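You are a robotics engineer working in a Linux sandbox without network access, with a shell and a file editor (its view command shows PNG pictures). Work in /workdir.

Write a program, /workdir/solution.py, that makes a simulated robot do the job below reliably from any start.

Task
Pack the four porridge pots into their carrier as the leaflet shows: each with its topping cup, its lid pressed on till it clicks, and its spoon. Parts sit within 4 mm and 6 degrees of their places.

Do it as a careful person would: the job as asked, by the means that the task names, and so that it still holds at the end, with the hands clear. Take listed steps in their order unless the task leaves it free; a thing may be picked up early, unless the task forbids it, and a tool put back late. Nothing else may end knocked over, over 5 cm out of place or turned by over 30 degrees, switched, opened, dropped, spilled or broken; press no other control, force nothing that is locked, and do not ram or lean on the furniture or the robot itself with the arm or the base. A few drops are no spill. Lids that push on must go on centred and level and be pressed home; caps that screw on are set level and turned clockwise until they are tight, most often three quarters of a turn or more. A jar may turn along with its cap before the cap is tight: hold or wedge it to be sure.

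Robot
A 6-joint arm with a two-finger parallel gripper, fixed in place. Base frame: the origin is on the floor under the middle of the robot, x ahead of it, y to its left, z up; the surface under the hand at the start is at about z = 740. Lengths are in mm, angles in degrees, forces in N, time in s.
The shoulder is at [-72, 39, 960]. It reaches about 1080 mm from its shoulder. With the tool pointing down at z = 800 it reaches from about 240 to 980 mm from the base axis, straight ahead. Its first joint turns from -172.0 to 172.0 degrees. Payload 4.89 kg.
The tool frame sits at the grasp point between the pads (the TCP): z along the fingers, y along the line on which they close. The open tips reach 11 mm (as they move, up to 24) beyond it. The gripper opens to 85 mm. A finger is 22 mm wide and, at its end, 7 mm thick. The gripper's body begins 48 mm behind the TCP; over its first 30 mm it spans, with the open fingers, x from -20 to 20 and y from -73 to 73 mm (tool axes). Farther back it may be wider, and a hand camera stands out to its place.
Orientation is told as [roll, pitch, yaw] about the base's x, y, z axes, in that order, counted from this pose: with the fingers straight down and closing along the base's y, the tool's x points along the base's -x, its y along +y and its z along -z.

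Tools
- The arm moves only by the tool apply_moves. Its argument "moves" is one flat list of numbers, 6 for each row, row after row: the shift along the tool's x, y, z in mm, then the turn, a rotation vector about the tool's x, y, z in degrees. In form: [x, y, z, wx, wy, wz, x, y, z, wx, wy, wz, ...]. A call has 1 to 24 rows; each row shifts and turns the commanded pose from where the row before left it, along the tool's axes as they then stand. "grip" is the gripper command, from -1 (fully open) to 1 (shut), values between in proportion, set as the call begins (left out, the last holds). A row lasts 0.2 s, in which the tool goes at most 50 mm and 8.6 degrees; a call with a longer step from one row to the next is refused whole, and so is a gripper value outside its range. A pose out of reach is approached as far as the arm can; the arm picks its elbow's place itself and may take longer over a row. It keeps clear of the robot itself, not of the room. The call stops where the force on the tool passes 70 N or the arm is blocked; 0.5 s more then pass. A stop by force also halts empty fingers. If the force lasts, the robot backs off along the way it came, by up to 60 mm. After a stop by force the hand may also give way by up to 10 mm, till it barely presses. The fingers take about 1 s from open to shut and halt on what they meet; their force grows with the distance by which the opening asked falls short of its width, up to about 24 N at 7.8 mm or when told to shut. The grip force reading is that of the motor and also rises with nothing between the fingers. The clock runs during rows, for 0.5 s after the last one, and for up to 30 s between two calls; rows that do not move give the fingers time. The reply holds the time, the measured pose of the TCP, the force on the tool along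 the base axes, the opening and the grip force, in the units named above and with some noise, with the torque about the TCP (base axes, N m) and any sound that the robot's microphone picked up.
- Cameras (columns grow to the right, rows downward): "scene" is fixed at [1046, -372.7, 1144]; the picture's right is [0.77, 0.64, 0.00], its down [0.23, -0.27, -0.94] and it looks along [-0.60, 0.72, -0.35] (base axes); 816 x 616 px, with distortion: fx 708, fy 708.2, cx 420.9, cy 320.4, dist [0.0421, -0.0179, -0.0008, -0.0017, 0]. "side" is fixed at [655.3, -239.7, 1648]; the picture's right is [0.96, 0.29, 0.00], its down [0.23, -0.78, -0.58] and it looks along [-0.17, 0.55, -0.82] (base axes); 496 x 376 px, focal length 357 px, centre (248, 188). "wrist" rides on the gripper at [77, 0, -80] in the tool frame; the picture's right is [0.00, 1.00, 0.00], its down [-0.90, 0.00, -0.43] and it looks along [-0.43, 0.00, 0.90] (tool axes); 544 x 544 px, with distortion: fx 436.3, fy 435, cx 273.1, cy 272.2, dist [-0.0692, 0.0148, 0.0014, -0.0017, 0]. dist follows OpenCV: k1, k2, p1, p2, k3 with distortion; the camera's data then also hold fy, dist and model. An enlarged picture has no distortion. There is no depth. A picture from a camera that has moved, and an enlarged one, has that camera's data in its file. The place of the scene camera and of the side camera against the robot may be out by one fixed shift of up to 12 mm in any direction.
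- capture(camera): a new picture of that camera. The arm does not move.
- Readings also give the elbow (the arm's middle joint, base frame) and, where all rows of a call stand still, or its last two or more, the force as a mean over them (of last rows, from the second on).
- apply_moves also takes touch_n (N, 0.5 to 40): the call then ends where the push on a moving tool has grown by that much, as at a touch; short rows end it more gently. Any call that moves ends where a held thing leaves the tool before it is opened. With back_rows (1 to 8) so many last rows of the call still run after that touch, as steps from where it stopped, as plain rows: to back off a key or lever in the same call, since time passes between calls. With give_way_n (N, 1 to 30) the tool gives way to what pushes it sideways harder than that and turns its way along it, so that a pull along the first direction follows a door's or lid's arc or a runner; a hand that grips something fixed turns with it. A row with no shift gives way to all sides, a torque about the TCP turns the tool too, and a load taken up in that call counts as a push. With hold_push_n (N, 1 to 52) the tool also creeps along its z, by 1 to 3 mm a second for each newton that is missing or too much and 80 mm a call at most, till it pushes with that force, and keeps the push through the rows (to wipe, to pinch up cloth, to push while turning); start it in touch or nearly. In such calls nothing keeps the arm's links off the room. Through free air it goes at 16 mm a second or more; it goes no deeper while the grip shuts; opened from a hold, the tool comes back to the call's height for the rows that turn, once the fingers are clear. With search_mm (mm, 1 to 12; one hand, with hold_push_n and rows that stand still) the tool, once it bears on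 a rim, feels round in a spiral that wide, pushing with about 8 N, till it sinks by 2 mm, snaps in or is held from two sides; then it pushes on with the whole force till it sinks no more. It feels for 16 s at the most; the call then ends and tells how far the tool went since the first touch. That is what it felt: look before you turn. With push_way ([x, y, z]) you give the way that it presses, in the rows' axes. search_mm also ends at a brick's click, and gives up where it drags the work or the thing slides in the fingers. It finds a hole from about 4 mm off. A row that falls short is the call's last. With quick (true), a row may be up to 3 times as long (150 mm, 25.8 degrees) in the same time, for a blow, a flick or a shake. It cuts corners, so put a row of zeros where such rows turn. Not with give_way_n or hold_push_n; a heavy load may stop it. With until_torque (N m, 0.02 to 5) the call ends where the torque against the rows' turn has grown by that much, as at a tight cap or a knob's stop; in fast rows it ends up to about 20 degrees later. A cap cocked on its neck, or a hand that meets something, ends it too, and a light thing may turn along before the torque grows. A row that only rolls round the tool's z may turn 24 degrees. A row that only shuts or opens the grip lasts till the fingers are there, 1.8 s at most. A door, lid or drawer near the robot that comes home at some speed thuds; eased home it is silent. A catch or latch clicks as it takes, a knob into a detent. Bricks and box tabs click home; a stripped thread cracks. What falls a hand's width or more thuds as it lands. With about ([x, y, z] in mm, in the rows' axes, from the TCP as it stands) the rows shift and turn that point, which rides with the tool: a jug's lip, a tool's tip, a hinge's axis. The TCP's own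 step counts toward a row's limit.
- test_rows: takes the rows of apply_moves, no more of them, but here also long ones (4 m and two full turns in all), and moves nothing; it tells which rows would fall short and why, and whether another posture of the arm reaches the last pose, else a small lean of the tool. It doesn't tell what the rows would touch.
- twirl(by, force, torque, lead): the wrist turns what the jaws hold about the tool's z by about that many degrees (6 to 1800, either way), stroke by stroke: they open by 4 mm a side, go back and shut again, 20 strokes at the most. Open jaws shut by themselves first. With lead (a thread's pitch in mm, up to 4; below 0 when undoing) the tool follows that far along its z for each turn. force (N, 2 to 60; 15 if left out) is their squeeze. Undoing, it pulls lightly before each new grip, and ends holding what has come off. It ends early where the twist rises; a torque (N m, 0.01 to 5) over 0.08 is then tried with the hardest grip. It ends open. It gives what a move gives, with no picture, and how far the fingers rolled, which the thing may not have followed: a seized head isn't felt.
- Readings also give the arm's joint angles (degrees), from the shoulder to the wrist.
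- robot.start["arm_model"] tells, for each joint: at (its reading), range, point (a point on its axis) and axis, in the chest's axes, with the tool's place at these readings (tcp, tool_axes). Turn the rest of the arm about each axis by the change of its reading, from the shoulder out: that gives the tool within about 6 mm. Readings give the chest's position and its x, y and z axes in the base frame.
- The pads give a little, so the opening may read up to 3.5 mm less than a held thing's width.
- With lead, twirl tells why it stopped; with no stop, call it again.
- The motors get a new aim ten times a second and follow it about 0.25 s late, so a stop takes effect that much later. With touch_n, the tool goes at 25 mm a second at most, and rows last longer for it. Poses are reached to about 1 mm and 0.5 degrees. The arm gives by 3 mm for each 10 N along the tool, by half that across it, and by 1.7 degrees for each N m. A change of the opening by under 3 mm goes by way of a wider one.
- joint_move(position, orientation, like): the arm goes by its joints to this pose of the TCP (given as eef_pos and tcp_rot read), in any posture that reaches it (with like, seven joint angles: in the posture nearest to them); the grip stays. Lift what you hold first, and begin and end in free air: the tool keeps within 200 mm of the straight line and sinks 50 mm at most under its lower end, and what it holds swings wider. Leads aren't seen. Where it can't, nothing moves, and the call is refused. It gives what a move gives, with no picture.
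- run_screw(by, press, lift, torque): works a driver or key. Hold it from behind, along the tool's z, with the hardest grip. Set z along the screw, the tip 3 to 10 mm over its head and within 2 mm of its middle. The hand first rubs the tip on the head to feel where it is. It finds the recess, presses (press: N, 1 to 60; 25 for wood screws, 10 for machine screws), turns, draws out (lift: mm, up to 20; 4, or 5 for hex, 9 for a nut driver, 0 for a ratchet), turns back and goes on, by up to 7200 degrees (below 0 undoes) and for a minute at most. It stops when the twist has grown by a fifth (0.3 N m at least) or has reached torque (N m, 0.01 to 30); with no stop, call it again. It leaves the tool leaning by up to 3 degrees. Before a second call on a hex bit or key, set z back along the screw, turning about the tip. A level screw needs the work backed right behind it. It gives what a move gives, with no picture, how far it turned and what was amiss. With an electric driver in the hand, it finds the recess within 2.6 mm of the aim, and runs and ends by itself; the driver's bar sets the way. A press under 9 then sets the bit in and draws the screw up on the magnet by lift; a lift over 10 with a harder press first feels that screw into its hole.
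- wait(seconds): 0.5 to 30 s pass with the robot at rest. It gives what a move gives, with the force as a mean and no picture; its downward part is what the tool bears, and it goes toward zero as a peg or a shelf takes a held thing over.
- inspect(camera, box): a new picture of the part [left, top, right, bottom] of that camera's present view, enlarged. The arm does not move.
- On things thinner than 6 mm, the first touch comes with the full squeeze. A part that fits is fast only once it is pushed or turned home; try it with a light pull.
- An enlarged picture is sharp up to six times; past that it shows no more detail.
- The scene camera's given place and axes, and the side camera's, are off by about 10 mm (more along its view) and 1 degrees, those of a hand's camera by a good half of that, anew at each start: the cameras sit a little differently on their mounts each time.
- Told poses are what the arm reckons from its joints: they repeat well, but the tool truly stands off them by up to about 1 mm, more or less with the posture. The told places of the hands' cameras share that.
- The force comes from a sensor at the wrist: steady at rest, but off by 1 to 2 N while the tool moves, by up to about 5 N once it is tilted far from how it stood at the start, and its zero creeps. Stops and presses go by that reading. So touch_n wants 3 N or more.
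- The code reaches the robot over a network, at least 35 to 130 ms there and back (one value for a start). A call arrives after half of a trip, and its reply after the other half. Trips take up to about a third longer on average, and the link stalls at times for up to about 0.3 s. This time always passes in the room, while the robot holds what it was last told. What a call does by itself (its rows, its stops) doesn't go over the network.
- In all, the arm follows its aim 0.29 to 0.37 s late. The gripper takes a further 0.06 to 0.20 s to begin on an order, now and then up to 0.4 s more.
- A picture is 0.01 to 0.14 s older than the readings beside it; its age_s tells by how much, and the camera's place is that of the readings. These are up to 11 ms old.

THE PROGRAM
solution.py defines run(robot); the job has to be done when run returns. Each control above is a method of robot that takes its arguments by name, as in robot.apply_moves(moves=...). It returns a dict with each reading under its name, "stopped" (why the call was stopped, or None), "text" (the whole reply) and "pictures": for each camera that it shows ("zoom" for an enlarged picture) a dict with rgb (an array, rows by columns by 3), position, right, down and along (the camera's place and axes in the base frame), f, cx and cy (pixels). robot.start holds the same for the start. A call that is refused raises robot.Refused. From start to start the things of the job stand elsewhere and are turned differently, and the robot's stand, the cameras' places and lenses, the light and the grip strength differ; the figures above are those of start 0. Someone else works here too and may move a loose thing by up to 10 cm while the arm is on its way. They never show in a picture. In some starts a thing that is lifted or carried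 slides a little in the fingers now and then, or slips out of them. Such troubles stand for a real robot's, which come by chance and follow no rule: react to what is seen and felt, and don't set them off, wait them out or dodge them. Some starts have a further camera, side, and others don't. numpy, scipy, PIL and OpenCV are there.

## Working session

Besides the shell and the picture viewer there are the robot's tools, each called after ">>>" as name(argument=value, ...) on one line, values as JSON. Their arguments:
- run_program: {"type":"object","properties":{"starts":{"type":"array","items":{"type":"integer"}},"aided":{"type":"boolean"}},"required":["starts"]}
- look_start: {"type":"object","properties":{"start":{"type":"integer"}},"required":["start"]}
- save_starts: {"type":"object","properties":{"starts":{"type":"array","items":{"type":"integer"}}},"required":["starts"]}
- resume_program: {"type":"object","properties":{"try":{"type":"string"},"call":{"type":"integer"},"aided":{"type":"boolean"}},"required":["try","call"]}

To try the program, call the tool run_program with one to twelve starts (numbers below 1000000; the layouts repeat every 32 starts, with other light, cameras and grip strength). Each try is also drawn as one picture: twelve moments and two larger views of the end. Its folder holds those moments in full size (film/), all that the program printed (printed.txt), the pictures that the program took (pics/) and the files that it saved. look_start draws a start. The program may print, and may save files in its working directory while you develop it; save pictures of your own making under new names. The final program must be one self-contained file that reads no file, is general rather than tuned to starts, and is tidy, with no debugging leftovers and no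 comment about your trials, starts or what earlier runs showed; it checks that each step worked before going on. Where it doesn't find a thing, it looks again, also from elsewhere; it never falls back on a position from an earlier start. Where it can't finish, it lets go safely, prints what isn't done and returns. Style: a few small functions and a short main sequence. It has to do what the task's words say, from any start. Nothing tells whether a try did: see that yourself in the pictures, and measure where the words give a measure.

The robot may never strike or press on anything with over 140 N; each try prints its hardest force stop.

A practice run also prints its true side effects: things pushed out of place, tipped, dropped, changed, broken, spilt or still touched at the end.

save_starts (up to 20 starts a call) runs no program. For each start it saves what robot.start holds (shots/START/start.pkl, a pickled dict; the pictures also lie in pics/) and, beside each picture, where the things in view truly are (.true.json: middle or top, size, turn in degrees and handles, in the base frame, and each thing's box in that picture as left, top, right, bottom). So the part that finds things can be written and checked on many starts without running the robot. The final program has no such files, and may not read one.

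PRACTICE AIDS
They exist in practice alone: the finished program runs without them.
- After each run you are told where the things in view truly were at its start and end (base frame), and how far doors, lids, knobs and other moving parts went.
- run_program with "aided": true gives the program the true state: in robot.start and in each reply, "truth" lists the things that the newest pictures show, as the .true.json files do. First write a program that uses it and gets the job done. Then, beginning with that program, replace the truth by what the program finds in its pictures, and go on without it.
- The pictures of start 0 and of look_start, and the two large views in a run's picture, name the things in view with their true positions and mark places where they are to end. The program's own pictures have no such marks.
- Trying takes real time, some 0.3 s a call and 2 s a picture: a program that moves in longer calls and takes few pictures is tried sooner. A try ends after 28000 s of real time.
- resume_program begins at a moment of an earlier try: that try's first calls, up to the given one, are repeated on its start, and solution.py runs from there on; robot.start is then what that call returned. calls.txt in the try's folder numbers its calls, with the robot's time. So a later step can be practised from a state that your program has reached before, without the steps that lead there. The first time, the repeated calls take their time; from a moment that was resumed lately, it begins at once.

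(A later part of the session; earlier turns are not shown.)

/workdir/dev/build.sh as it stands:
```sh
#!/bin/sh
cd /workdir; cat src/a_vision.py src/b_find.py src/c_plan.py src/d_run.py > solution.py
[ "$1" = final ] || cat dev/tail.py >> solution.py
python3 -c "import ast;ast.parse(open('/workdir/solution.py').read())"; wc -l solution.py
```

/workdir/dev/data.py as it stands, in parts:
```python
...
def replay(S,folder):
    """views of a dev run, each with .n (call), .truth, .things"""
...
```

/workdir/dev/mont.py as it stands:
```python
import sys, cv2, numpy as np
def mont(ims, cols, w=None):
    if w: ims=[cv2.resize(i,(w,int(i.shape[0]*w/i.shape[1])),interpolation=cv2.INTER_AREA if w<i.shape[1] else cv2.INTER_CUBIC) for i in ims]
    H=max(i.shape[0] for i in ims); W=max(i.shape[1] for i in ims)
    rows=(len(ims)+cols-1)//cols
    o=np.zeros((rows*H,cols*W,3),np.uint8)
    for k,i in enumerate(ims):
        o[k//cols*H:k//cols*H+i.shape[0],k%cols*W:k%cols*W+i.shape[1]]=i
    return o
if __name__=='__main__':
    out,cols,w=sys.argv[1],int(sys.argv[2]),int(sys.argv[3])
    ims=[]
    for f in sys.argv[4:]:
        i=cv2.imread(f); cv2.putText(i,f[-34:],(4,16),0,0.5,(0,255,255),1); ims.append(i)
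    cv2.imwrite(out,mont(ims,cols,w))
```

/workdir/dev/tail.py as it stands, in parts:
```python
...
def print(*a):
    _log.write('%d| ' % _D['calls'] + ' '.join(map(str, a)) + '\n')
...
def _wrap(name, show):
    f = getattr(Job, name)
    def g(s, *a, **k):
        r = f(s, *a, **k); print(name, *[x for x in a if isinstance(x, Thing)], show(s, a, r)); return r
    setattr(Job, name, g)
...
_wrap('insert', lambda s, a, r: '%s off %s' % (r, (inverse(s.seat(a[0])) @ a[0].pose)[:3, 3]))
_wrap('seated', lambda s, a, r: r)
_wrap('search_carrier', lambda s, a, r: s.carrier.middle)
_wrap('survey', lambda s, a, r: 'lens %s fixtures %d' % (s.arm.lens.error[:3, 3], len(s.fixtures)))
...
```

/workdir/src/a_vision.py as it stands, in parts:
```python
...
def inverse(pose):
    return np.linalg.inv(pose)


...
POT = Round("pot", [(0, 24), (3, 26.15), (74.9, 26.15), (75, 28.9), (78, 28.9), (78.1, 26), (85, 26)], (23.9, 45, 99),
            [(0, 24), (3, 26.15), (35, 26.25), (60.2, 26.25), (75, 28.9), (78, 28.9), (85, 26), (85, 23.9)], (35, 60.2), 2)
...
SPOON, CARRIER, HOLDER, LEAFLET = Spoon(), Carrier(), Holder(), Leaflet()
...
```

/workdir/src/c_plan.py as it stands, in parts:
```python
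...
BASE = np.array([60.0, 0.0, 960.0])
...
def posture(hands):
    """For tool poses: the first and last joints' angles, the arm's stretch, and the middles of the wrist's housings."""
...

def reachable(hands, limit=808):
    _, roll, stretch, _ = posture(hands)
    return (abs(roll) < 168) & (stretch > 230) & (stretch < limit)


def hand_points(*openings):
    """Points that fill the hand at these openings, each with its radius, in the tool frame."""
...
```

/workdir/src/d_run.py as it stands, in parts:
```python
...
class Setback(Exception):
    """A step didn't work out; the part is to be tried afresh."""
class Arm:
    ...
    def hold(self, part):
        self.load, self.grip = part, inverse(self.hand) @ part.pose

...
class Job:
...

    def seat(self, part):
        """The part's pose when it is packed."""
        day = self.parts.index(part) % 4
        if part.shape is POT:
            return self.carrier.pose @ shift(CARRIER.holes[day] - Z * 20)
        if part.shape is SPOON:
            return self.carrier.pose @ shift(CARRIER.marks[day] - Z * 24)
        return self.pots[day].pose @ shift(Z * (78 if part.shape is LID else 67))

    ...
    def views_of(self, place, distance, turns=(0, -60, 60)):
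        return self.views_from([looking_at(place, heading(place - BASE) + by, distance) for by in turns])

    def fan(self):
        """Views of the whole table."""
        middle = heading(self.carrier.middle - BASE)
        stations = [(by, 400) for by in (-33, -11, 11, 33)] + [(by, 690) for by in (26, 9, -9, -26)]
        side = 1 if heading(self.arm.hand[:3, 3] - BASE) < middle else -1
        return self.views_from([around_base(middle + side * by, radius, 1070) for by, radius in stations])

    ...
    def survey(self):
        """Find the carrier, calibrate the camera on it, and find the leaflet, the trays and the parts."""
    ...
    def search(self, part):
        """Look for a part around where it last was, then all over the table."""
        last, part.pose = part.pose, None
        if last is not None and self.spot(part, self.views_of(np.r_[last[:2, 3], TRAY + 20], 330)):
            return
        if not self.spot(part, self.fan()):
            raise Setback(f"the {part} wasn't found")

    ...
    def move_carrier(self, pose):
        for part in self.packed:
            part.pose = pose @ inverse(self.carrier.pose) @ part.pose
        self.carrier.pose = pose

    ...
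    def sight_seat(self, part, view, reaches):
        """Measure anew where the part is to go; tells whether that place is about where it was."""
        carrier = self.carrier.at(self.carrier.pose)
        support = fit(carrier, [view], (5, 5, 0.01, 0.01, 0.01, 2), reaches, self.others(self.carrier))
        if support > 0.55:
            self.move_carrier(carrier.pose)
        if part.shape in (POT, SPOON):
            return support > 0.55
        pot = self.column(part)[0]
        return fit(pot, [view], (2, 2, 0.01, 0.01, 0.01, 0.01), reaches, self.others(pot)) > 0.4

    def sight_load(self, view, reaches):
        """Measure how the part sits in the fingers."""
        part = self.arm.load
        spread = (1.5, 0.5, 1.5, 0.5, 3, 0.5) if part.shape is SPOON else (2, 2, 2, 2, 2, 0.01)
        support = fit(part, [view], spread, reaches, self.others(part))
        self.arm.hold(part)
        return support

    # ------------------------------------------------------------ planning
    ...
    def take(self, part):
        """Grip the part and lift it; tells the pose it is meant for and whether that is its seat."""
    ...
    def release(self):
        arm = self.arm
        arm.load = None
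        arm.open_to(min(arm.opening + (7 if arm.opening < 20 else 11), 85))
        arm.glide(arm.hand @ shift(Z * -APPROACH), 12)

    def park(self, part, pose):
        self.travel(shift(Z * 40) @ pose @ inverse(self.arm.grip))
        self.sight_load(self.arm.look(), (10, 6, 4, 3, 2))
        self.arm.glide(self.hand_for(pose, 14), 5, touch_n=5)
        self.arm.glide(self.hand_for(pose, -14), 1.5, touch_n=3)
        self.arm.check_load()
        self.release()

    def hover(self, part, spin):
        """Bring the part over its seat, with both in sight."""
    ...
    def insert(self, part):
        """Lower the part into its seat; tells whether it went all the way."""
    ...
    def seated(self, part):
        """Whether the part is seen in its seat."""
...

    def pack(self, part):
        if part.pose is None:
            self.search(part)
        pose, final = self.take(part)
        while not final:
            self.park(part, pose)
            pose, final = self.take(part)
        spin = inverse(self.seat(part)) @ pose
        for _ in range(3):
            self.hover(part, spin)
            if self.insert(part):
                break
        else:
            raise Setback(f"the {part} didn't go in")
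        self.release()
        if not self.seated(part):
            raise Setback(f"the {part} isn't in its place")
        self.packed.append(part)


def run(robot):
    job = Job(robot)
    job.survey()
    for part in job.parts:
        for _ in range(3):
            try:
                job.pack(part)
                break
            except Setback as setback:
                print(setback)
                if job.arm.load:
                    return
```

```bash
cd /workdir && python3 - <<'EOF'
p='src/c_plan.py'; s=open(p).read()
s=s.replace('''def reachable(hands, limit=808):
    _, roll, stretch, _ = posture(hands)
    return (abs(roll) < 168) & (stretch > 230) & (stretch < limit)
''','''def reachable(hands, limit=808):
    """Within the joints' ranges, and not so high and near on the left that the arm would meet the robot's body."""
    swing, roll, stretch, housings = posture(hands)
    x, y, z = np.moveaxis(housings[..., 0, :] - BASE, -1, 0)
    return (abs(roll) < 168) & (stretch < limit) & (np.hypot(x, y) > np.where(swing > 30, 245 + z / 2, 280))
''')
open(p,'w').write(s)
p='src/d_run.py'; s=open(p).read()
s=s.replace("[(by, 400) for by in (-33, -11, 11, 33)]","[(by, 440) for by in (-36, -12, 12, 36)]").replace("(26, 9, -9, -26)","(28, 9, -9, -28)")
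s=s.replace('''        if support > 0.55:
            self.move_carrier(carrier.pose)
        if part.shape in (POT, SPOON):
            return support > 0.55
''','''        if support > 0.4:
            self.move_carrier(carrier.pose)
        if part.shape in (POT, SPOON):
            return support > 0.4
''')
i=s.index("    def pack(self, part):")
s=s[:i]+'''    def pack(self, part):
        if part.pose is None:
            self.search(part)
        pose, final = self.take(part)
        for _ in range(3):
            if not final:
                self.park(part, pose)
                pose, final = self.take(part)
        spin = inverse(self.seat(part)) @ pose
        for _ in range(3 * final):
            self.hover(part, spin)
            if self.insert(part):
                break
        else:
            raise Setback(f"the {part} didn't go in")
        self.release()
        if not self.seated(part):
            raise Setback(f"the {part} isn't in its place")
        self.packed.append(part)

    def attempt(self, part):
        """Try to pack a part; after a setback, put it back where it was taken from."""
        try:
            self.pack(part)
        except Setback as setback:
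            print(setback)
            if self.arm.load:
                self.park(part, self.origin)


def run(robot):
    job = Job(robot)
    try:
        job.survey()
        for step in (job.pots, job.cups, job.lids, job.spoons):
            for part in step * 4:
                if part not in job.packed and all(earlier in job.packed for earlier in job.beneath(part)):
                    job.attempt(part)
        job.views_of(job.carrier.middle, 400, (0,))
    except Setback as setback:
        print(setback)
    for part in job.parts:
        if part not in job.packed:
            print(f"Not done: the {part} isn't packed.")
'''
s=s.replace('''    def seat(self, part):''','''    def beneath(self, part):
        """The parts that have to be packed before this one."""
        column = self.column(part)
        return [] if part.shape is SPOON else column[:column.index(part)]

    def seat(self, part):''')
s=s.replace("        arm.hold(part)\n        self.views[part] = []\n","        arm.hold(part)\n        self.views[part], self.origin = [], part.pose\n")
open(p,'w').write(s)
p='dev/tail.py'; s=open(p).read()
s=s.replace("_wrap('seated', lambda s, a, r: r)","_wrap('seated', lambda s, a, r: r)\n_wrap('park', lambda s, a, r: a[0].middle)")
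open(p,'w').write(s)
EOF
sh dev/build.sh; cat > dev/sum.sh <<'EOF'
#!/bin/sh
for d in /workdir/runs/$1_start*; do echo "== $(basename $d)"; grep -E "SETBACK|END|CRASH|Error|park |stopped|short|leaves|left the" $d/log.txt | cut -c1-${2:-150} | sed 's/ SETBACK//' | head -${3:-14}; done
EOF
```

```text
1259 solution.py
```

>>> run_program(starts=[1,2,3,5,7,8,9,11], aided=true)

```text
start 1: the program ran to its end; ended at 637 s after 319 calls; force stops 0; side effects: none; picture: runs/014_start1/film.png
truly, at the start (base frame, mm): pot carrier middle [583.0, 562.0, 756.0], turned 49.0 degrees; porridge pot middle [348.0, 791.0, 792.0], turned -151.0 degrees; hazelnut cup middle [481.0, 773.0, 764.0], turned -135.0 degrees; porridge spoon middle [297.0, 644.0, 804.0], turned -39.0 degrees; porridge pot middle [260.0, 850.0, 792.0], turned 150.0 degrees; chocolate cup middle [837.0, 220.0, 764.0], turned -131.0 degrees; porridge spoon middle [219.0, 707.0, 804.0], turned -39.0 degrees; porridge pot middle [314.0, 971.0, 787.0], turned -104.0 degrees; raspberry cup middle [386.0, 885.0, 764.0], turned -3.0 degrees; porridge spoon middle [683.0, 276.0, 804.0], turned -47.0 degrees; porridge pot middle [472.0, 622.0, 782.0], turned 35.0 degrees; banana cup middle [582.0, 361.0, 754.0], turned -151.0 degrees; porridge spoon middle [752.0, 203.0, 804.0], turned -47.0 degrees; pot lid middle [690.0, 426.0, 750.0], turned -164.0 degrees; pot lid middle [772.0, 130.0, 755.0], turned -94.0 degrees; pot lid middle [955.0, 482.0, 750.0], turned 160.0 degrees
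truly, at the end (base frame, mm): pot carrier middle [583.0, 562.0, 756.0], turned 49.0 degrees; porridge pot middle [496.0, 482.0, 796.0], turned -173.0 degrees; hazelnut cup middle [496.0, 482.0, 834.0], turned -155.0 degrees; porridge spoon middle [536.0, 450.0, 803.0], turned 49.0 degrees; porridge pot middle [547.0, 543.0, 796.0], turned 120.0 degrees; chocolate cup middle [547.0, 542.0, 834.0], turned -102.0 degrees; porridge spoon middle [585.0, 508.0, 803.0], turned 49.0 degrees; porridge pot middle [597.0, 600.0, 796.0], turned -108.0 degrees; raspberry cup middle [597.0, 600.0, 834.0], turned 6.0 degrees; porridge spoon middle [674.0, 554.0, 764.0], turned 47.0 degrees; porridge pot middle [472.0, 621.0, 782.0], turned 37.0 degrees; banana cup middle [582.0, 361.0, 754.0], turned -151.0 degrees; porridge spoon middle [687.0, 626.0, 803.0], turned 50.0 degrees; pot lid middle [496.0, 482.0, 841.0], turned -175.0 degrees; pot lid middle [547.0, 543.0, 841.0], turned -103.0 degrees; pot lid middle [955.0, 482.0, 750.0], turned 160.0 degrees

start 2: the program ran to its end; ended at 802 s after 404 calls; force stops 0; side effects: none; picture: runs/014_start2/film.png
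truly, at the start (base frame, mm): pot carrier middle [550.0, 538.0, 756.0], turned 22.0 degrees; porridge pot middle [231.0, 542.0, 782.0], turned -167.0 degrees; hazelnut cup middle [232.0, 800.0, 764.0], turned 6.0 degrees; porridge spoon middle [216.0, 648.0, 804.0], turned -52.0 degrees; porridge pot middle [224.0, 962.0, 767.0], turned -141.0 degrees; chocolate cup middle [749.0, 234.0, 764.0], turned 70.0 degrees; porridge spoon middle [153.0, 726.0, 804.0], turned -52.0 degrees; porridge pot middle [386.0, 920.0, 787.0], turned -156.0 degrees; raspberry cup middle [424.0, 652.0, 754.0], turned -127.0 degrees; porridge spoon middle [602.0, 288.0, 804.0], turned -45.0 degrees; porridge pot middle [390.0, 747.0, 792.0], turned -8.0 degrees; banana cup middle [698.0, 446.0, 764.0], turned 104.0 degrees; porridge spoon middle [672.0, 217.0, 804.0], turned -45.0 degrees; pot lid middle [913.0, 324.0, 755.0], turned -86.0 degrees; pot lid middle [786.0, 505.0, 759.0], turned -63.0 degrees; pot lid middle [841.0, 409.0, 760.0], turned -166.0 degrees
truly, at the end (base frame, mm): pot carrier middle [550.0, 538.0, 756.0], turned 22.0 degrees; porridge pot middle [437.0, 508.0, 796.0], turned 175.0 degrees; hazelnut cup middle [437.0, 509.0, 834.0], turned -22.0 degrees; porridge spoon middle [455.0, 459.0, 803.0], turned 22.0 degrees; porridge pot middle [509.0, 536.0, 796.0], turned 174.0 degrees; chocolate cup middle [509.0, 536.0, 834.0], turned 102.0 degrees; porridge spoon middle [526.0, 488.0, 803.0], turned 22.0 degrees; porridge pot middle [582.0, 565.0, 796.0], turned 136.0 degrees; raspberry cup middle [582.0, 565.0, 834.0], turned -135.0 degrees; porridge spoon middle [600.0, 518.0, 803.0], turned 22.0 degrees; porridge pot middle [654.0, 595.0, 796.0],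 turned 3.0 degrees; banana cup middle [654.0, 595.0, 834.0], turned 116.0 degrees; porridge spoon middle [671.0, 546.0, 803.0], turned 21.0 degrees; pot lid middle [437.0, 508.0, 841.0], turned -3.0 degrees; pot lid middle [509.0, 536.0, 841.0], turned -92.0 degrees; pot lid middle [582.0, 565.0, 841.0], turned -144.0 degrees

start 3: the program ran to its end; ended at 580 s after 301 calls; force stops 0; side effects: none; picture: runs/014_start3/film.png
truly, at the start (base frame, mm): pot carrier middle [463.0, 644.0, 756.0], turned -45.0 degrees; porridge pot middle [280.0, 904.0, 792.0], turned -32.0 degrees; hazelnut cup middle [404.0, 852.0, 764.0], turned 145.0 degrees; porridge spoon middle [177.0, 712.0, 804.0], turned -45.0 degrees; porridge pot middle [306.0, 637.0, 782.0], turned -115.0 degrees; chocolate cup middle [450.0, 487.0, 754.0], turned 12.0 degrees; porridge spoon middle [106.0, 783.0, 804.0], turned -45.0 degrees; porridge pot middle [243.0, 733.0, 792.0], turned -69.0 degrees; raspberry cup middle [99.0, 913.0, 754.0], turned 147.0 degrees; porridge spoon middle [517.0, 336.0, 804.0], turned -50.0 degrees; porridge pot middle [354.0, 984.0, 782.0], turned -126.0 degrees; banana cup middle [357.0, 567.0, 754.0], turned -28.0 degrees; porridge spoon middle [582.0, 260.0, 804.0], turned -50.0 degrees; pot lid middle [579.0, 702.0, 750.0], turned -83.0 degrees; pot lid middle [645.0, 303.0, 760.0], turned 69.0 degrees; pot lid middle [782.0, 447.0, 760.0], turned -106.0 degrees
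truly, at the end (base frame, mm): pot carrier middle [463.0, 644.0, 756.0], turned -45.0 degrees; porridge pot middle [390.0, 735.0, 796.0], turned -47.0 degrees; hazelnut cup middle [390.0, 735.0, 834.0], turned 169.0 degrees; porridge spoon middle [354.0, 700.0, 803.0], turned -46.0 degrees; porridge pot middle [445.0, 682.0, 796.0], turned -94.0 degrees; chocolate cup middle [445.0, 682.0, 834.0], turned 27.0 degrees; porridge spoon middle [409.0, 645.0, 803.0], turned -46.0 degrees; porridge pot middle [500.0, 627.0, 796.0], turned -43.0 degrees; raspberry cup middle [500.0, 627.0, 834.0], turned 152.0 degrees; porridge spoon middle [464.0, 590.0, 803.0], turned -46.0 degrees; porridge pot middle [556.0, 572.0, 796.0], turned -100.0 degrees; banana cup middle [555.0, 573.0, 834.0], turned -33.0 degrees; porridge spoon middle [519.0, 535.0, 803.0], turned -46.0 degrees; pot lid middle [390.0, 735.0, 841.0], turned -118.0 degrees; pot lid middle [445.0, 682.0, 841.0], turned 124.0 degrees; pot lid middle [500.0, 627.0, 841.0], turned -91.0 degrees

start 5: the program ran to its end; ended at 599 s after 303 calls; force stops 0; side effects: none; picture: runs/014_start5/film.png
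truly, at the start (base frame, mm): pot carrier middle [499.0, 538.0, 756.0], turned -45.0 degrees; porridge pot middle [345.0, 781.0, 792.0], turned 150.0 degrees; hazelnut cup middle [449.0, 944.0, 754.0], turned -125.0 degrees; porridge spoon middle [213.0, 606.0, 804.0], turned -45.0 degrees; porridge pot middle [303.0, 491.0, 767.0], turned -145.0 degrees; chocolate cup middle [479.0, 415.0, 754.0], turned 3.0 degrees; porridge spoon middle [142.0, 677.0, 804.0], turned -45.0 degrees; porridge pot middle [46.0, 701.0, 782.0], turned 75.0 degrees; raspberry cup middle [118.0, 771.0, 759.0], turned -103.0 degrees; porridge spoon middle [566.0, 252.0, 804.0], turned -45.0 degrees; porridge pot middle [408.0, 863.0, 782.0], turned 36.0 degrees; banana cup middle [357.0, 437.0, 754.0], turned -89.0 degrees; porridge spoon middle [637.0, 182.0, 804.0], turned -45.0 degrees; pot lid middle [605.0, 605.0, 750.0], turned 64.0 degrees; pot lid middle [855.0, 266.0, 755.0], turned -161.0 degrees; pot lid middle [778.0, 355.0, 760.0], turned -25.0 degrees
truly, at the end (base frame, mm): pot carrier middle [499.0, 538.0, 756.0], turned -45.0 degrees; porridge pot middle [427.0, 632.0, 796.0], turned 145.0 degrees; hazelnut cup middle [427.0, 632.0, 834.0], turned -50.0 degrees; porridge spoon middle [391.0, 594.0, 803.0], turned -45.0 degrees; porridge pot middle [482.0, 576.0, 796.0], turned -8.0 degrees; chocolate cup middle [482.0, 577.0, 834.0], turned 58.0 degrees; porridge spoon middle [446.0, 539.0, 803.0], turned -45.0 degrees; porridge pot middle [535.0, 520.0, 796.0], turned 30.0 degrees; raspberry cup middle [535.0, 520.0, 834.0], turned -147.0 degrees; porridge spoon middle [500.0, 483.0, 803.0], turned -45.0 degrees; porridge pot middle [591.0, 465.0, 796.0],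 turned 51.0 degrees; banana cup middle [591.0, 466.0, 834.0], turned -104.0 degrees; porridge spoon middle [553.0, 430.0, 803.0], turned -46.0 degrees; pot lid middle [427.0, 632.0, 841.0], turned 8.0 degrees; pot lid middle [482.0, 576.0, 841.0], turned -126.0 degrees; pot lid middle [535.0, 520.0, 841.0], turned -10.0 degrees

start 7: the program ran to its end; ended at 658 s after 331 calls; force stops 0; side effects: none; picture: runs/014_start7/film.png
truly, at the start (base frame, mm): pot carrier middle [520.0, 475.0, 756.0], turned -125.0 degrees; porridge pot middle [345.0, 665.0, 792.0], turned 59.0 degrees; hazelnut cup middle [152.0, 587.0, 754.0], turned -138.0 degrees; porridge spoon middle [248.0, 588.0, 804.0], turned -45.0 degrees; porridge pot middle [264.0, 484.0, 782.0], turned -12.0 degrees; chocolate cup middle [571.0, 322.0, 754.0], turned 167.0 degrees; porridge spoon middle [177.0, 659.0, 804.0], turned -45.0 degrees; porridge pot middle [225.0, 909.0, 767.0], turned -140.0 degrees; raspberry cup middle [171.0, 770.0, 759.0], turned 56.0 degrees; porridge spoon middle [602.0, 217.0, 804.0], turned -45.0 degrees; porridge pot middle [403.0, 599.0, 782.0], turned -56.0 degrees; banana cup middle [808.0, 333.0, 764.0], turned -63.0 degrees; porridge spoon middle [672.0, 146.0, 804.0], turned -45.0 degrees; pot lid middle [874.0, 402.0, 750.0], turned 39.0 degrees; pot lid middle [757.0, 248.0, 760.0], turned 118.0 degrees; pot lid middle [891.0, 250.0, 757.0], turned -11.0 degrees
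truly, at the end (base frame, mm): pot carrier middle [520.0, 475.0, 756.0], turned -125.0 degrees; porridge pot middle [600.0, 562.0, 796.0], turned 24.0 degrees; hazelnut cup middle [600.0, 562.0, 834.0], turned -143.0 degrees; porridge spoon middle [555.0, 592.0, 803.0], turned -126.0 degrees; porridge pot middle [554.0, 499.0, 796.0], turned -27.0 degrees; chocolate cup middle [554.0, 499.0, 834.0], turned -159.0 degrees; porridge spoon middle [512.0, 527.0, 803.0], turned -125.0 degrees; porridge pot middle [509.0, 435.0, 796.0], turned 31.0 degrees; raspberry cup middle [509.0, 435.0, 834.0], turned -9.0 degrees; porridge spoon middle [467.0, 463.0, 803.0], turned -126.0 degrees; porridge pot middle [463.0, 371.0, 796.0], turned -72.0 degrees; banana cup middle [464.0, 371.0, 834.0], turned -49.0 degrees; porridge spoon middle [423.0, 399.0, 803.0], turned -127.0 degrees; pot lid middle [600.0, 562.0, 841.0], turned 64.0 degrees; pot lid middle [554.0, 499.0, 841.0], turned 142.0 degrees; pot lid middle [509.0, 435.0, 841.0], turned 93.0 degrees

start 8: the program ran to its end; ended at 608 s after 307 calls; force stops 0; side effects: none; picture: runs/014_start8/film.png
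truly, at the start (base frame, mm): pot carrier middle [422.0, 606.0, 756.0], turned -41.0 degrees; porridge pot middle [269.0, 566.0, 782.0], turned -78.0 degrees; hazelnut cup middle [104.0, 613.0, 754.0], turned 113.0 degrees; porridge spoon middle [142.0, 677.0, 804.0], turned -45.0 degrees; porridge pot middle [119.0, 933.0, 782.0], turned -97.0 degrees; chocolate cup middle [355.0, 505.0, 754.0], turned -114.0 degrees; porridge spoon middle [71.0, 747.0, 804.0], turned -45.0 degrees; porridge pot middle [202.0, 836.0, 792.0], turned -73.0 degrees; raspberry cup middle [52.0, 867.0, 754.0], turned -178.0 degrees; porridge spoon middle [496.0, 323.0, 804.0], turned -45.0 degrees; porridge pot middle [438.0, 782.0, 767.0], turned 51.0 degrees; banana cup middle [612.0, 450.0, 764.0], turned -133.0 degrees; porridge spoon middle [566.0, 252.0, 804.0], turned -45.0 degrees; pot lid middle [747.0, 332.0, 759.0], turned 23.0 degrees; pot lid middle [619.0, 585.0, 750.0], turned 142.0 degrees; pot lid middle [430.0, 374.0, 756.0], turned 119.0 degrees
truly, at the end (base frame, mm): pot carrier middle [422.0, 606.0, 756.0], turned -41.0 degrees; porridge pot middle [343.0, 693.0, 796.0], turned -79.0 degrees; hazelnut cup middle [343.0, 693.0, 834.0], turned 141.0 degrees; porridge spoon middle [310.0, 654.0, 803.0], turned -41.0 degrees; porridge pot middle [403.0, 643.0, 796.0], turned -89.0 degrees; chocolate cup middle [402.0, 643.0, 834.0], turned -115.0 degrees; porridge spoon middle [367.0, 601.0, 803.0], turned -41.0 degrees; porridge pot middle [461.0, 591.0, 796.0], turned -95.0 degrees; raspberry cup middle [461.0, 591.0, 834.0], turned 142.0 degrees; porridge spoon middle [428.0, 552.0, 803.0], turned -40.0 degrees; porridge pot middle [521.0, 540.0, 796.0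], turned -148.0 degrees; banana cup middle [521.0, 540.0, 834.0], turned -124.0 degrees; porridge spoon middle [486.0, 501.0, 803.0], turned -41.0 degrees; pot lid middle [343.0, 693.0, 841.0], turned 70.0 degrees; pot lid middle [403.0, 643.0, 841.0], turned 171.0 degrees; pot lid middle [461.0, 591.0, 841.0], turned 128.0 degrees

start 9: the program ran to its end; ended at 604 s after 297 calls; force stops 0; side effects: none; picture: runs/014_start9/film.png
truly, at the start (base frame, mm): pot carrier middle [451.0, 423.0, 756.0], turned 41.0 degrees; porridge pot middle [160.0, 692.0, 782.0], turned 113.0 degrees; hazelnut cup middle [501.0, 267.0, 754.0], turned 88.0 degrees; porridge spoon middle [248.0, 500.0, 804.0], turned -45.0 degrees; porridge pot middle [278.0, 738.0, 792.0], turned -28.0 degrees; chocolate cup middle [611.0, 68.0, 754.0], turned 125.0 degrees; porridge spoon middle [177.0, 571.0, 804.0], turned -45.0 degrees; porridge pot middle [299.0, 568.0, 792.0], turned -10.0 degrees; raspberry cup middle [207.0, 465.0, 754.0], turned -165.0 degrees; porridge spoon middle [602.0, 146.0, 804.0], turned -45.0 degrees; porridge pot middle [420.0, 829.0, 767.0], turned 138.0 degrees; banana cup middle [695.0, 442.0, 754.0], turned -136.0 degrees; porridge spoon middle [672.0, 76.0, 804.0], turned -45.0 degrees; pot lid middle [760.0, 210.0, 760.0], turned -46.0 degrees; pot lid middle [899.0, 154.0, 750.0], turned 103.0 degrees; pot lid middle [810.0, 72.0, 750.0], turned 172.0 degrees
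truly, at the end (base frame, mm): pot carrier middle [451.0, 423.0, 756.0], turned 41.0 degrees; porridge pot middle [354.0, 358.0, 796.0], turned 74.0 degrees; hazelnut cup middle [354.0, 358.0, 834.0], turned 110.0 degrees; porridge spoon middle [386.0, 317.0, 803.0], turned 41.0 degrees; porridge pot middle [413.0, 408.0, 796.0], turned -57.0 degrees; chocolate cup middle [413.0, 409.0, 834.0], turned 166.0 degrees; porridge spoon middle [445.0, 368.0, 803.0], turned 41.0 degrees; porridge pot middle [472.0, 459.0, 796.0], turned -30.0 degrees; raspberry cup middle [472.0, 459.0, 834.0], turned -93.0 degrees; porridge spoon middle [506.0, 420.0, 803.0], turned 41.0 degrees; porridge pot middle [531.0, 510.0, 796.0], turned 37.0 degrees; banana cup middle [531.0, 510.0, 834.0], turned -125.0 degrees; porridge spoon middle [565.0, 471.0, 803.0], turned 41.0 degrees; pot lid middle [354.0, 358.0, 841.0], turned -15.0 degrees; pot lid middle [413.0, 408.0, 841.0], turned 54.0 degrees; pot lid middle [810.0, 72.0, 750.0], turned 172.0 degrees

start 11: the program ran to its end; ended at 833 s after 430 calls; force stops 0; side effects: none; picture: runs/014_start11/film.png
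truly, at the start (base frame, mm): pot carrier middle [454.0, 494.0, 756.0], turned -46.0 degrees; porridge pot middle [462.0, 677.0, 782.0], turned 62.0 degrees; hazelnut cup middle [256.0, 446.0, 754.0], turned -12.0 degrees; porridge spoon middle [177.0, 570.0, 804.0], turned -45.0 degrees; porridge pot middle [152.0, 892.0, 767.0], turned -145.0 degrees; chocolate cup middle [616.0, 35.0, 759.0], turned -147.0 degrees; porridge spoon middle [107.0, 641.0, 804.0], turned -45.0 degrees; porridge pot middle [362.0, 830.0, 782.0], turned -128.0 degrees; raspberry cup middle [188.0, 721.0, 764.0], turned 142.0 degrees; porridge spoon middle [537.0, 181.0, 804.0], turned -48.0 degrees; porridge pot middle [393.0, 740.0, 792.0], turned 157.0 degrees; banana cup middle [355.0, 379.0, 754.0], turned 47.0 degrees; porridge spoon middle [603.0, 107.0, 804.0], turned -48.0 degrees; pot lid middle [667.0, 434.0, 750.0], turned 54.0 degrees; pot lid middle [596.0, 214.0, 760.0], turned 77.0 degrees; pot lid middle [849.0, 371.0, 750.0], turned -153.0 degrees
truly, at the end (base frame, mm): pot carrier middle [454.0, 494.0, 756.0], turned -46.0 degrees; porridge pot middle [384.0, 589.0, 796.0], turned 56.0 degrees; hazelnut cup middle [384.0, 589.0, 834.0], turned -8.0 degrees; porridge spoon middle [347.0, 553.0, 803.0], turned -47.0 degrees; porridge pot middle [437.0, 532.0, 796.0], turned 145.0 degrees; chocolate cup middle [437.0, 532.0, 834.0], turned -87.0 degrees; porridge spoon middle [400.0, 496.0, 803.0], turned -46.0 degrees; porridge pot middle [491.0, 475.0, 796.0], turned -154.0 degrees; raspberry cup middle [491.0, 476.0, 834.0], turned 106.0 degrees; porridge spoon middle [455.0, 440.0, 803.0], turned -47.0 degrees; porridge pot middle [544.0, 419.0, 796.0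], turned 91.0 degrees; banana cup middle [545.0, 419.0, 834.0], turned 11.0 degrees; porridge spoon middle [507.0, 383.0, 803.0], turned -46.0 degrees; pot lid middle [384.0, 589.0, 841.0], turned 37.0 degrees; pot lid middle [437.0, 532.0, 841.0], turned 120.0 degrees; pot lid middle [491.0, 475.0, 841.0], turned -80.0 degrees
```

```bash
cd /workdir && sh dev/sum.sh 014
```

```text
== 014_start1
83| there is no free way
90| park blue pot [473.4 620.9 782.5]
96| there is no free way
103| park blue pot [472.4 621.1 782.5]
109| there is no free way
116| park blue pot [471.5 621.  782.4]
122| there is no free way
129| park blue pot [472.4 620.9 782.4]
185| the red lid wasn't between the fingers
207| the green lid wasn't between the fingers
238| the green lid wasn't between the fingers
243| the green lid wasn't between the fingers
248| the green lid wasn't between the fingers
290|    mv {} [655.9, 584.7, 986.0] F [-0.1, 0.3, -0.4] w 0.0 heard: thud stopped in row 20: the held thing left the tool; the commanded pose is now t
== 014_start11
56| park yellow pot [240.2 619.8 777.3]
69| park yellow pot [239.4 620.  777.3]
83| park yellow pot [240.7 619.8 777.4]
90| the yellow pot didn't go in
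97| park yellow pot [240.6 620.6 777.6]
145| park yellow pot [719.9 199.4 777.7]
159| park yellow pot [680.2 300.  792.9]
164| the yellow pot wasn't between the fingers
169| the yellow pot wasn't between the fingers
220| the chocolate cup wasn't found
272| the chocolate cup wasn't found
359| the blue lid can't be reached
359| the blue lid can't be reached
359| the blue lid can't be reached
== 014_start2
57| park yellow pot [320.2 559.8 767.9]
71| park yellow pot [320.2 560.4 767.3]
85| park yellow pot [321.  560.1 767.3]
91| the yellow pot didn't go in
98| park yellow pot [322.  563.  767.2]
112| park green pot [679.1 340.2 793.1]
161| park yellow pot [499.7 380.5 767.8]
175| park yellow pot [300.2 700.5 792.7]
404| END packed 16 cpu 33
== 014_start3
301| END packed 16 cpu 23
== 014_start5
303| END packed 16 cpu 25
== 014_start7
73| park green pot [339.5 720.6 778.2]
86| park green pot [319.7 620.8 792.6]
278| the red spoon isn't in its place
329| the red spoon can't be reached
329| the red spoon can't be reached
329| the red spoon can't be reached
331| END packed 15 cpu 27
== 014_start8
270| the yellow spoon isn't in its place
305| the yellow spoon can't be reached
305| the yellow spoon can't be reached
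305| the yellow spoon can't be reached
307| END packed 15 cpu 27
== 014_start9
92| park blue pot [260.  620.  778.1]
220| the green lid can't be reached
226| the blue lid wasn't between the fingers
226| the green lid can't be reached
226| the blue lid can't be reached
226| the green lid can't be reached
226| the blue lid can't be reached
226| the green lid can't be reached
226| the blue lid can't be reached
297| END packed 14 cpu 26
```

```bash
cd /workdir
L=runs/014_start1/log.txt; grep -E "^(2[0-9]|7[0-9]|8[0-3])\|" $L | grep -E "spot|survey|plan|SETB" | cut -c1-150; echo; grep -E "^(18[0-6]|20[2-8])\|" $L | cut -c1-150; echo; sed -n '/^290|/,$p' $L | grep -v "fit" | cut -c1-220 | head -20
```

```text
25| spot red pot [349.3 789.5 793. ] tilt 0
25| spot yellow pot [261.7 848.6 792.9] tilt 0
25| spot green pot [314.6 969.9 787.3] tilt 15
25| spot blue pot [472.5 620.7 782.5] tilt 0
25| spot hazelnut cup [481.7 771.7 763.7] tilt 0
25| spot chocolate cup [837.5 219.6 764.6] tilt 4
25| spot raspberry cup [387.  882.9 764.7] tilt 2
25| spot banana cup [582.6 360.4 754. ] tilt 0
25| spot red lid [691.1 425.5 750.2] tilt 0
25| spot yellow lid [772.6 129.1 755.3] tilt 11
25| spot green lid [955.2 481.5 749.5] tilt 0
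25| spot blue lid [856.9 334.  759.6] tilt 0
25| spot red spoon [297.2 642.5 804.5] tilt 0
25| spot yellow spoon [220.  705.7 804.5] tilt 0
25| spot green spoon [683.8 274.4 804.5] tilt 0
25| spot blue spoon [752.1 201.7 804.5] tilt 0
25| survey lens [-0.6 -2.5 -9.1] fixtures 5
25| plan red pot lean 0 w 57 slant 0/0 roll -9/-14 stretch 740 final True
77| plan blue pot lean 0 w 57 slant 0/0 roll -44/-50 stretch 642 final True
83| SETBACK there is no free way

180|    fit None carrier 1 0.73 by [ 0.2  0.1 -0. ] 0.0 ERR [ 0.9 -1.2  0.5] tilt 0/0
180|    fit green pot 1 0.60 by [-0.1  0.   0. ] 0.0 ERR [ 1.1 -1.  -0.5] tilt 0/0
180|    fit raspberry cup 1 0.84 by [-0.1  0.2 -0.1] 0.1 ERR [ 1.  -0.8 -0.1] tilt 0/0
180| seated raspberry cup True
180| plan red lid lean 0 w 58 slant 0/0 roll -106/-44 stretch 649 final True
182|    fit red lid 4 0.83 by [ 0.2  0.1 -0.2] 0.1 ERR [ 1.3 -0.4 -0. ] tilt 0/0
182|    fit red lid 1 0.80 by [ 0. -0. -0.] 0.3 ERR [ 1.3 -0.5 -0. ] tilt 0/0
183|    mv {'touch_n': 5} [691.0, 426.2, 764.8] F [-0.5, 0.6, 0.1] w 72.3
184|    fit red lid 5 0.67 by [ 0.1 -0.1  0.2] 0.0 ERR [-49.7 -69.4  -0. ] tilt 0/0
184|    fit red lid 1 0.04 by [ 0.  -0.1 -0. ] 0.0 ERR [-49.6 -69.5  -0. ] tilt 0/0
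185| SETBACK the red lid wasn't between the fingers
185| the red lid wasn't between the fingers
185| plan yellow lid lean 0 w 58 slant 11/0 roll -104/-52 stretch 590 final True
202|    fit None carrier 1 0.75 by [-0.1  0.  -0. ] 0.0 ERR [ 0.9 -0.7  0.5] tilt 0/0
202|    fit yellow pot 1 0.57 by [ 0.8  0.1 -0. ] 0.0 ERR [ 0.8 -1.  -0.5] tilt 0/0
202|    fit yellow lid 1 0.74 by [ 0.  -0.   0.3] 0.3 ERR [ 0.9 -1.1 -0. ] tilt 0/0
202| seated yellow lid True
202| plan green lid lean 35 w 58 slant 35/35 roll 10/-43 stretch 786 final True
204|    fit green lid 3 0.75 by [ 1.   0.3 -1.7] 0.6 ERR [ 1.1 -0.2 -2.2] tilt 1/0
204|    fit green lid 1 0.68 by [-0.2 -0.2  0. ] 0.2 ERR [ 0.9 -0.3 -2.2] tilt 1/0
205|    mv {'touch_n': 5} [943.0, 479.9, 766.5] F [-1.5, 0.0, 0.8] w 72.3
206|    fit green lid 4 0.63 by [ 2.3  0.3 -1.4] 0.4 ERR [-0.1 -0.5 -1.4] tilt 0/0
206|    fit green lid 1 0.35 by [ 0.1 -0.1  0.1] 0.1 ERR [-0.1 -0.7 -1.3] tilt 1/0
207| SETBACK the green lid wasn't between the fingers
207| the green lid wasn't between the fingers
207| plan red lid lean 0 w 58 slant 0/0 roll 64/6 stretch 650 final True

290|    mv {} [655.9, 584.7, 986.0] F [-0.1, 0.3, -0.4] w 0.0 heard: thud stopped in row 20: the held thing left the tool; the commanded pose is now the measured one
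291| SETBACK the green spoon slipped out of the fingers
291| the green spoon slipped out of the fingers
291| SETBACK the blue spoon can't be reached
291| the blue spoon can't be reached
291| plan green spoon lean 0 w 6 slant 0/0 roll -14/-15 stretch 772 final True
299| spot green spoon [675.1 552.3 763.9] tilt 66
299| SETBACK the green spoon can't be reached
299| the green spoon can't be reached
299| plan blue spoon lean 12 w 6 slant 12/12 roll 57/-14 stretch 600 final True
303|    mv {'touch_n': 5} [750.0, 202.9, 855.3] F [-0.2, 1.2, 0.1] w 28.2
305|    mv {'touch_n': 5} [749.4, 203.6, 855.7] F [0.0, 0.0, -0.2] w 28.2
306|    mv {'grip': 1.0} [749.3, 203.6, 855.6] F [0.1, 0.6, -0.4] w 6.4
311|    mv {'touch_n': 5} [686.3, 624.2, 885.0] F [-0.6, 0.5, 0.1] w 6.4
313|    mv {'touch_n': 5} [684.2, 622.7, 880.9] F [-0.8, 0.3, -0.2] w 6.4
314|    mv {'touch_n': 7} [684.9, 623.3, 854.2] F [-1.7, 0.6, 5.3] w 6.4
314| insert blue spoon True off [ 0.2  0.1 -0.1]
315|    mv {'grip': 0.68} [684.9, 623.2, 854.2] F [-0.3, 0.5, -0.3] w 12.8
317| seated blue spoon True
317| SETBACK the green spoon can't be reached
```

```bash
cd /workdir && python3 dev/mont.py view/a.png 3 530 runs/014_start1/o18[0-5].jpg runs/014_start1/o20[2-7].jpg runs/014_start1/ground.png runs/014_start1/film/11*.png; ls runs/014_start1/o18[0-5].jpg runs/014_start1/o20[2-7].jpg
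```

```text
runs/014_start1/o180.jpg
runs/014_start1/o182.jpg
runs/014_start1/o184.jpg
runs/014_start1/o202.jpg
runs/014_start1/o204.jpg
runs/014_start1/o206.jpg
```

View /workdir/view/a.png

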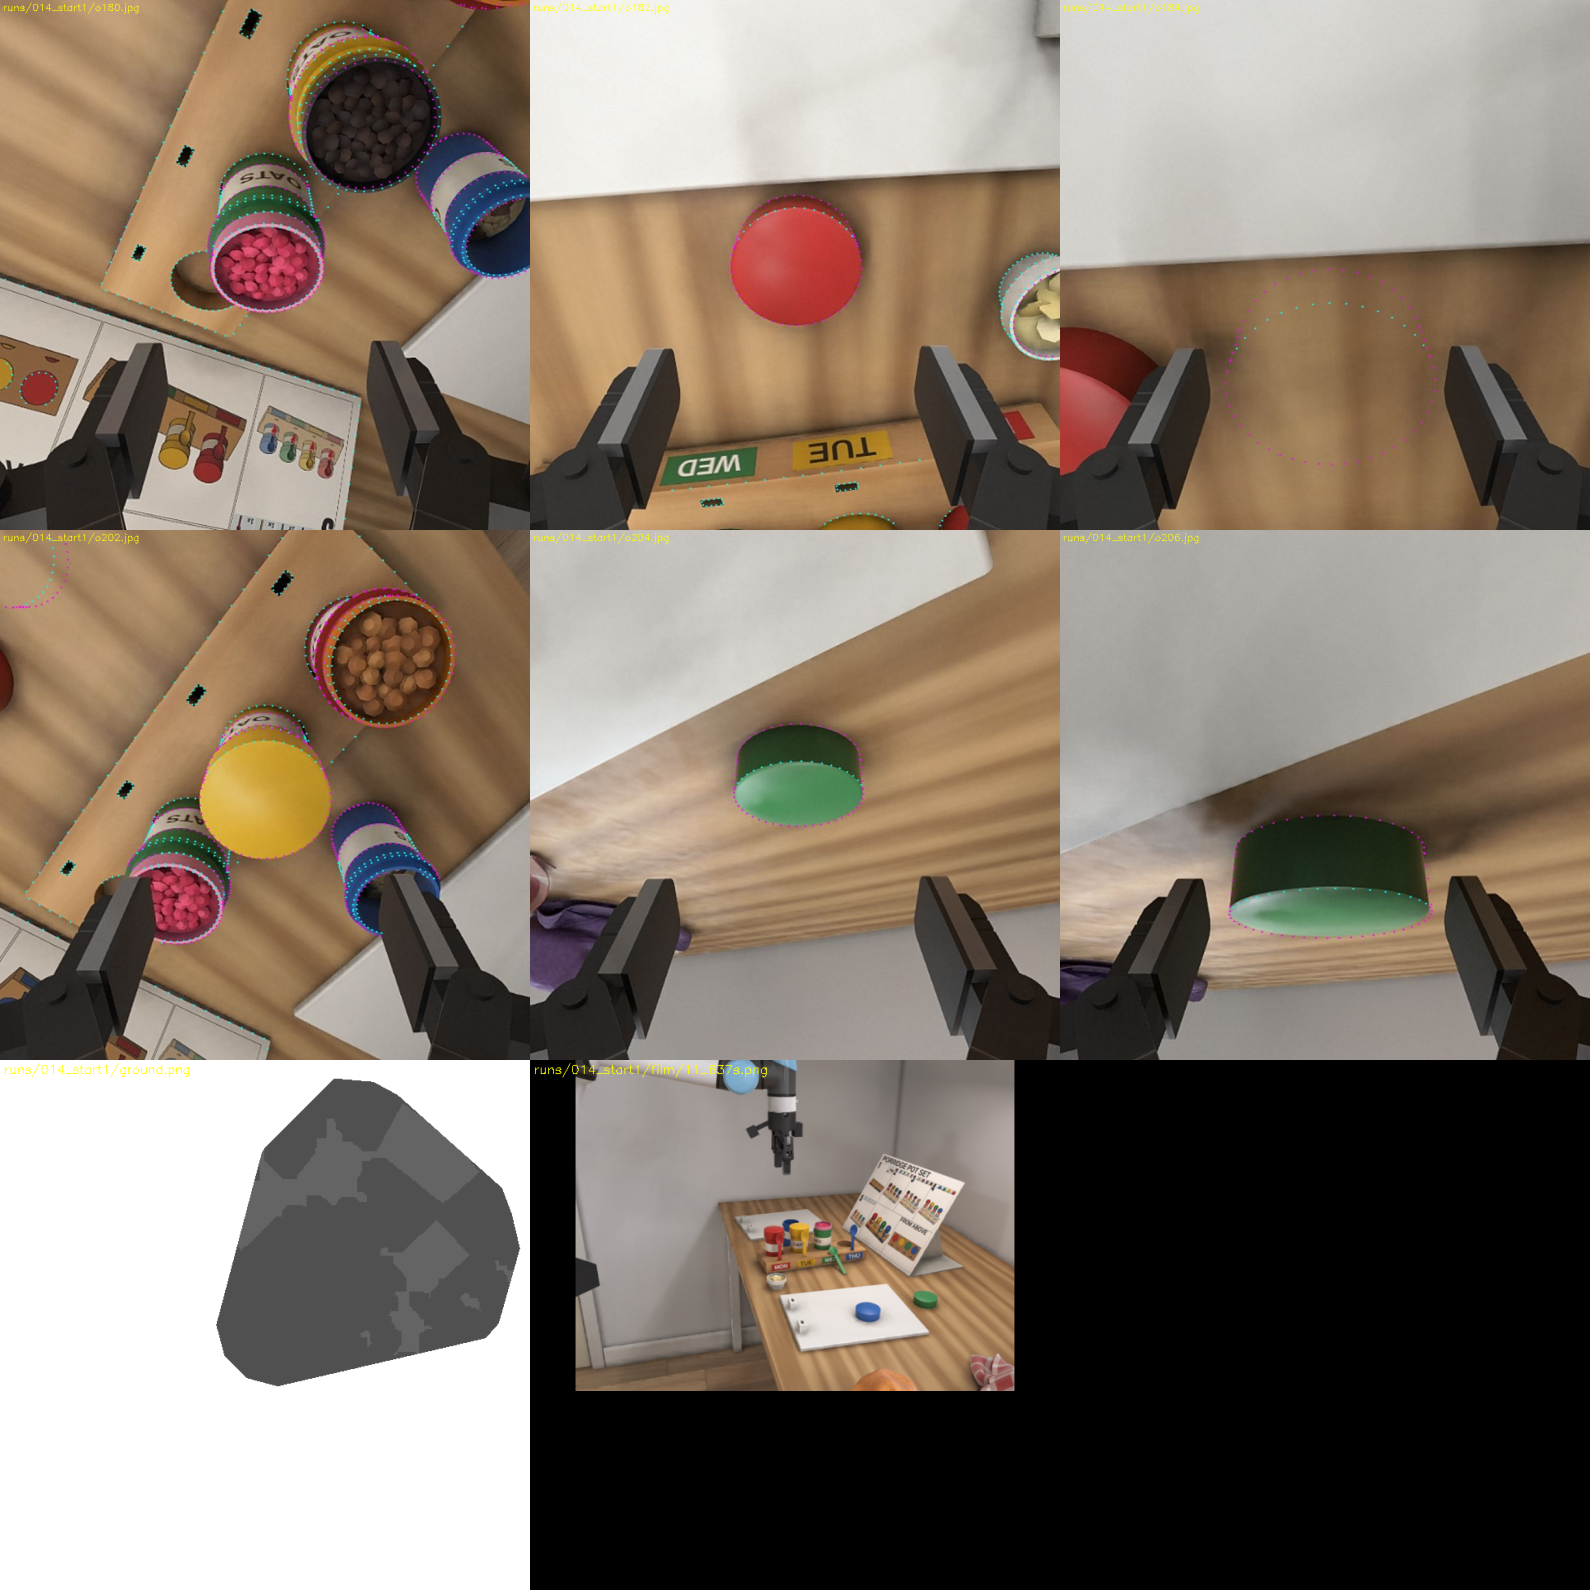

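```bash
cd /workdir && for s in 2 11 7 9; do echo == $s; grep -E "plan|park|spot .* pot|SETB|stopped" runs/014_start$s/log.txt | grep -E "pot|SETB|stopped" | cut -c1-130 | head -30; done
```

```text
== 2
25| spot red pot [230.9 541.  782.8] tilt 0
25| spot yellow pot [222.9 961.8 768.2] tilt 87
25| spot green pot [385.1 919.4 787.6] tilt 18
25| spot blue pot [389.5 746.6 792.8] tilt 0
25| plan red pot lean 0 w 57 slant 0/0 roll -11/-11 stretch 464 final True
43| plan yellow pot lean 90 w 52 slant 20/2 roll -53/78 stretch 801 final False
57| park yellow pot [320.2 559.8 767.9]
57| plan yellow pot lean 90 w 52 slant 2/2 roll 79/78 stretch 507 final False
71| park yellow pot [320.2 560.4 767.3]
71| plan yellow pot lean 90 w 52 slant 2/2 roll 78/78 stretch 507 final False
85| park yellow pot [321.  560.1 767.3]
85| plan yellow pot lean 90 w 52 slant 2/2 roll 78/78 stretch 505 final False
91| SETBACK the yellow pot didn't go in
98| park yellow pot [322.  563.  767.2]
98| plan green pot lean 45 w 52 slant 27/45 roll 23/79 stretch 777 final False
112| park green pot [679.1 340.2 793.1]
112| plan green pot lean 0 w 57 slant 0/0 roll 88/85 stretch 604 final True
130| plan blue pot lean 0 w 57 slant 0/0 roll 87/54 stretch 715 final True
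148| plan yellow pot lean 90 w 52 slant 10/2 roll 77/77 stretch 466 final False
161| park yellow pot [499.7 380.5 767.8]
161| plan yellow pot lean 60 w 52 slant 29/60 roll 60/-34 stretch 441 final False
175| park yellow pot [300.2 700.5 792.7]
175| plan yellow pot lean 0 w 57 slant 0/0 roll -39/-23 stretch 638 final True
== 11
25| spot red pot [460.5 677.3 783.2] tilt 0
25| spot yellow pot [150.4 891.7 768.7] tilt 87
25| spot green pot [360.7 830.8 783.1] tilt 0
25| spot blue pot [392.  740.4 793. ] tilt 0
25| plan red pot lean 0 w 57 slant 0/0 roll -20/-14 stretch 683 final True
42| plan yellow pot lean 90 w 52 slant 3/2 roll 118/-12 stretch 781 final False
56| park yellow pot [240.2 619.8 777.3]
56| plan yellow pot lean 90 w 52 slant 2/2 roll -12/-12 stretch 543 final False
69| park yellow pot [239.4 620.  777.3]
69| plan yellow pot lean 90 w 52 slant 2/2 roll -12/-12 stretch 544 final False
83| park yellow pot [240.7 619.8 777.4]
83| plan yellow pot lean 90 w 52 slant 2/2 roll -12/-12 stretch 543 final False
90| SETBACK the yellow pot didn't go in
97| park yellow pot [240.6 620.6 777.6]
97| plan green pot lean 0 w 57 slant 0/0 roll -9/-8 stretch 780 final True
114| plan blue pot lean 0 w 57 slant 0/0 roll -4/35 stretch 710 final True
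131| plan yellow pot lean 90 w 52 slant 2/2 roll -12/33 stretch 545 final False
145| park yellow pot [719.9 199.4 777.7]
145| plan yellow pot lean 60 w 52 slant 28/60 roll 37/31 stretch 504 final False
159| park yellow pot [680.2 300.  792.9]
159| plan yellow pot lean 0 w 57 slant 0/0 roll 25/49 stretch 587 final True
164| SETBACK the yellow pot wasn't between the fingers
164| plan yellow pot lean 0 w 57 slant 0/0 roll 25/49 stretch 586 final True
169| SETBACK the yellow pot wasn't between the fingers
169| plan yellow pot lean 0 w 57 slant 0/0 roll 25/49 stretch 586 final True
220| SETBACK the chocolate cup wasn't found
272| SETBACK the chocolate cup wasn't found
359| SETBACK the blue lid can't be reached
359| SETBACK the blue lid can't be reached
359| SETBACK the blue lid can't be reached
== 7
25| spot red pot [344.3 663.5 793. ] tilt 0
25| spot yellow pot [263.4 482.5 783.4] tilt 0
25| spot green pot [225.  907.1 768. ] tilt 87
25| spot blue pot [402.7 597.7 782.8] tilt 0
25| plan red pot lean 0 w 57 slant 0/0 roll -24/-8 stretch 621 final True
42| plan yellow pot lean 0 w 57 slant 0/0 roll -8/-11 stretch 420 final True
60| plan green pot lean 90 w 52 slant 10/2 roll 120/-10 stretch 773 final False
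73| park green pot [339.5 720.6 778.2]
73| plan green pot lean 60 w 52 slant 28/60 roll -11/-31 stretch 553 final False
86| park green pot [319.7 620.8 792.6]
86| plan green pot lean 0 w 57 slant 0/0 roll 16/-23 stretch 571 final True
103| plan blue pot lean 0 w 57 slant 0/0 roll -21/-26 stretch 586 final True
278| SETBACK the red spoon isn't in its place
329| SETBACK the red spoon can't be reached
329| SETBACK the red spoon can't be reached
329| SETBACK the red spoon can't be reached
== 9
25| spot red pot [160.8 693.1 782.1] tilt 0
25| spot yellow pot [278.2 738.6 792.6] tilt 0
25| spot green pot [299.5 568.4 792.6] tilt 0
25| spot blue pot [420.8 830.4 767.5] tilt 87
25| plan red pot lean 0 w 57 slant 0/0 roll -9/-7 stretch 598 final True
44| plan yellow pot lean 0 w 57 slant 0/0 roll -7/-6 stretch 668 final True
62| plan green pot lean 0 w 57 slant 0/0 roll -5/-5 stretch 517 final True
79| plan blue pot lean 90 w 52 slant 3/2 roll 15/79 stretch 785 final False
92| park blue pot [260.  620.  778.1]
92| plan blue pot lean 35 w 57 slant 53/35 roll 45/156 stretch 595 final True
220| SETBACK the green lid can't be reached
226| SETBACK the blue lid wasn't between the fingers
226| SETBACK the green lid can't be reached
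226| SETBACK the blue lid can't be reached
226| SETBACK the green lid can't be reached
226| SETBACK the blue lid can't be reached
226| SETBACK the green lid can't be reached
226| SETBACK the blue lid can't be reached
```

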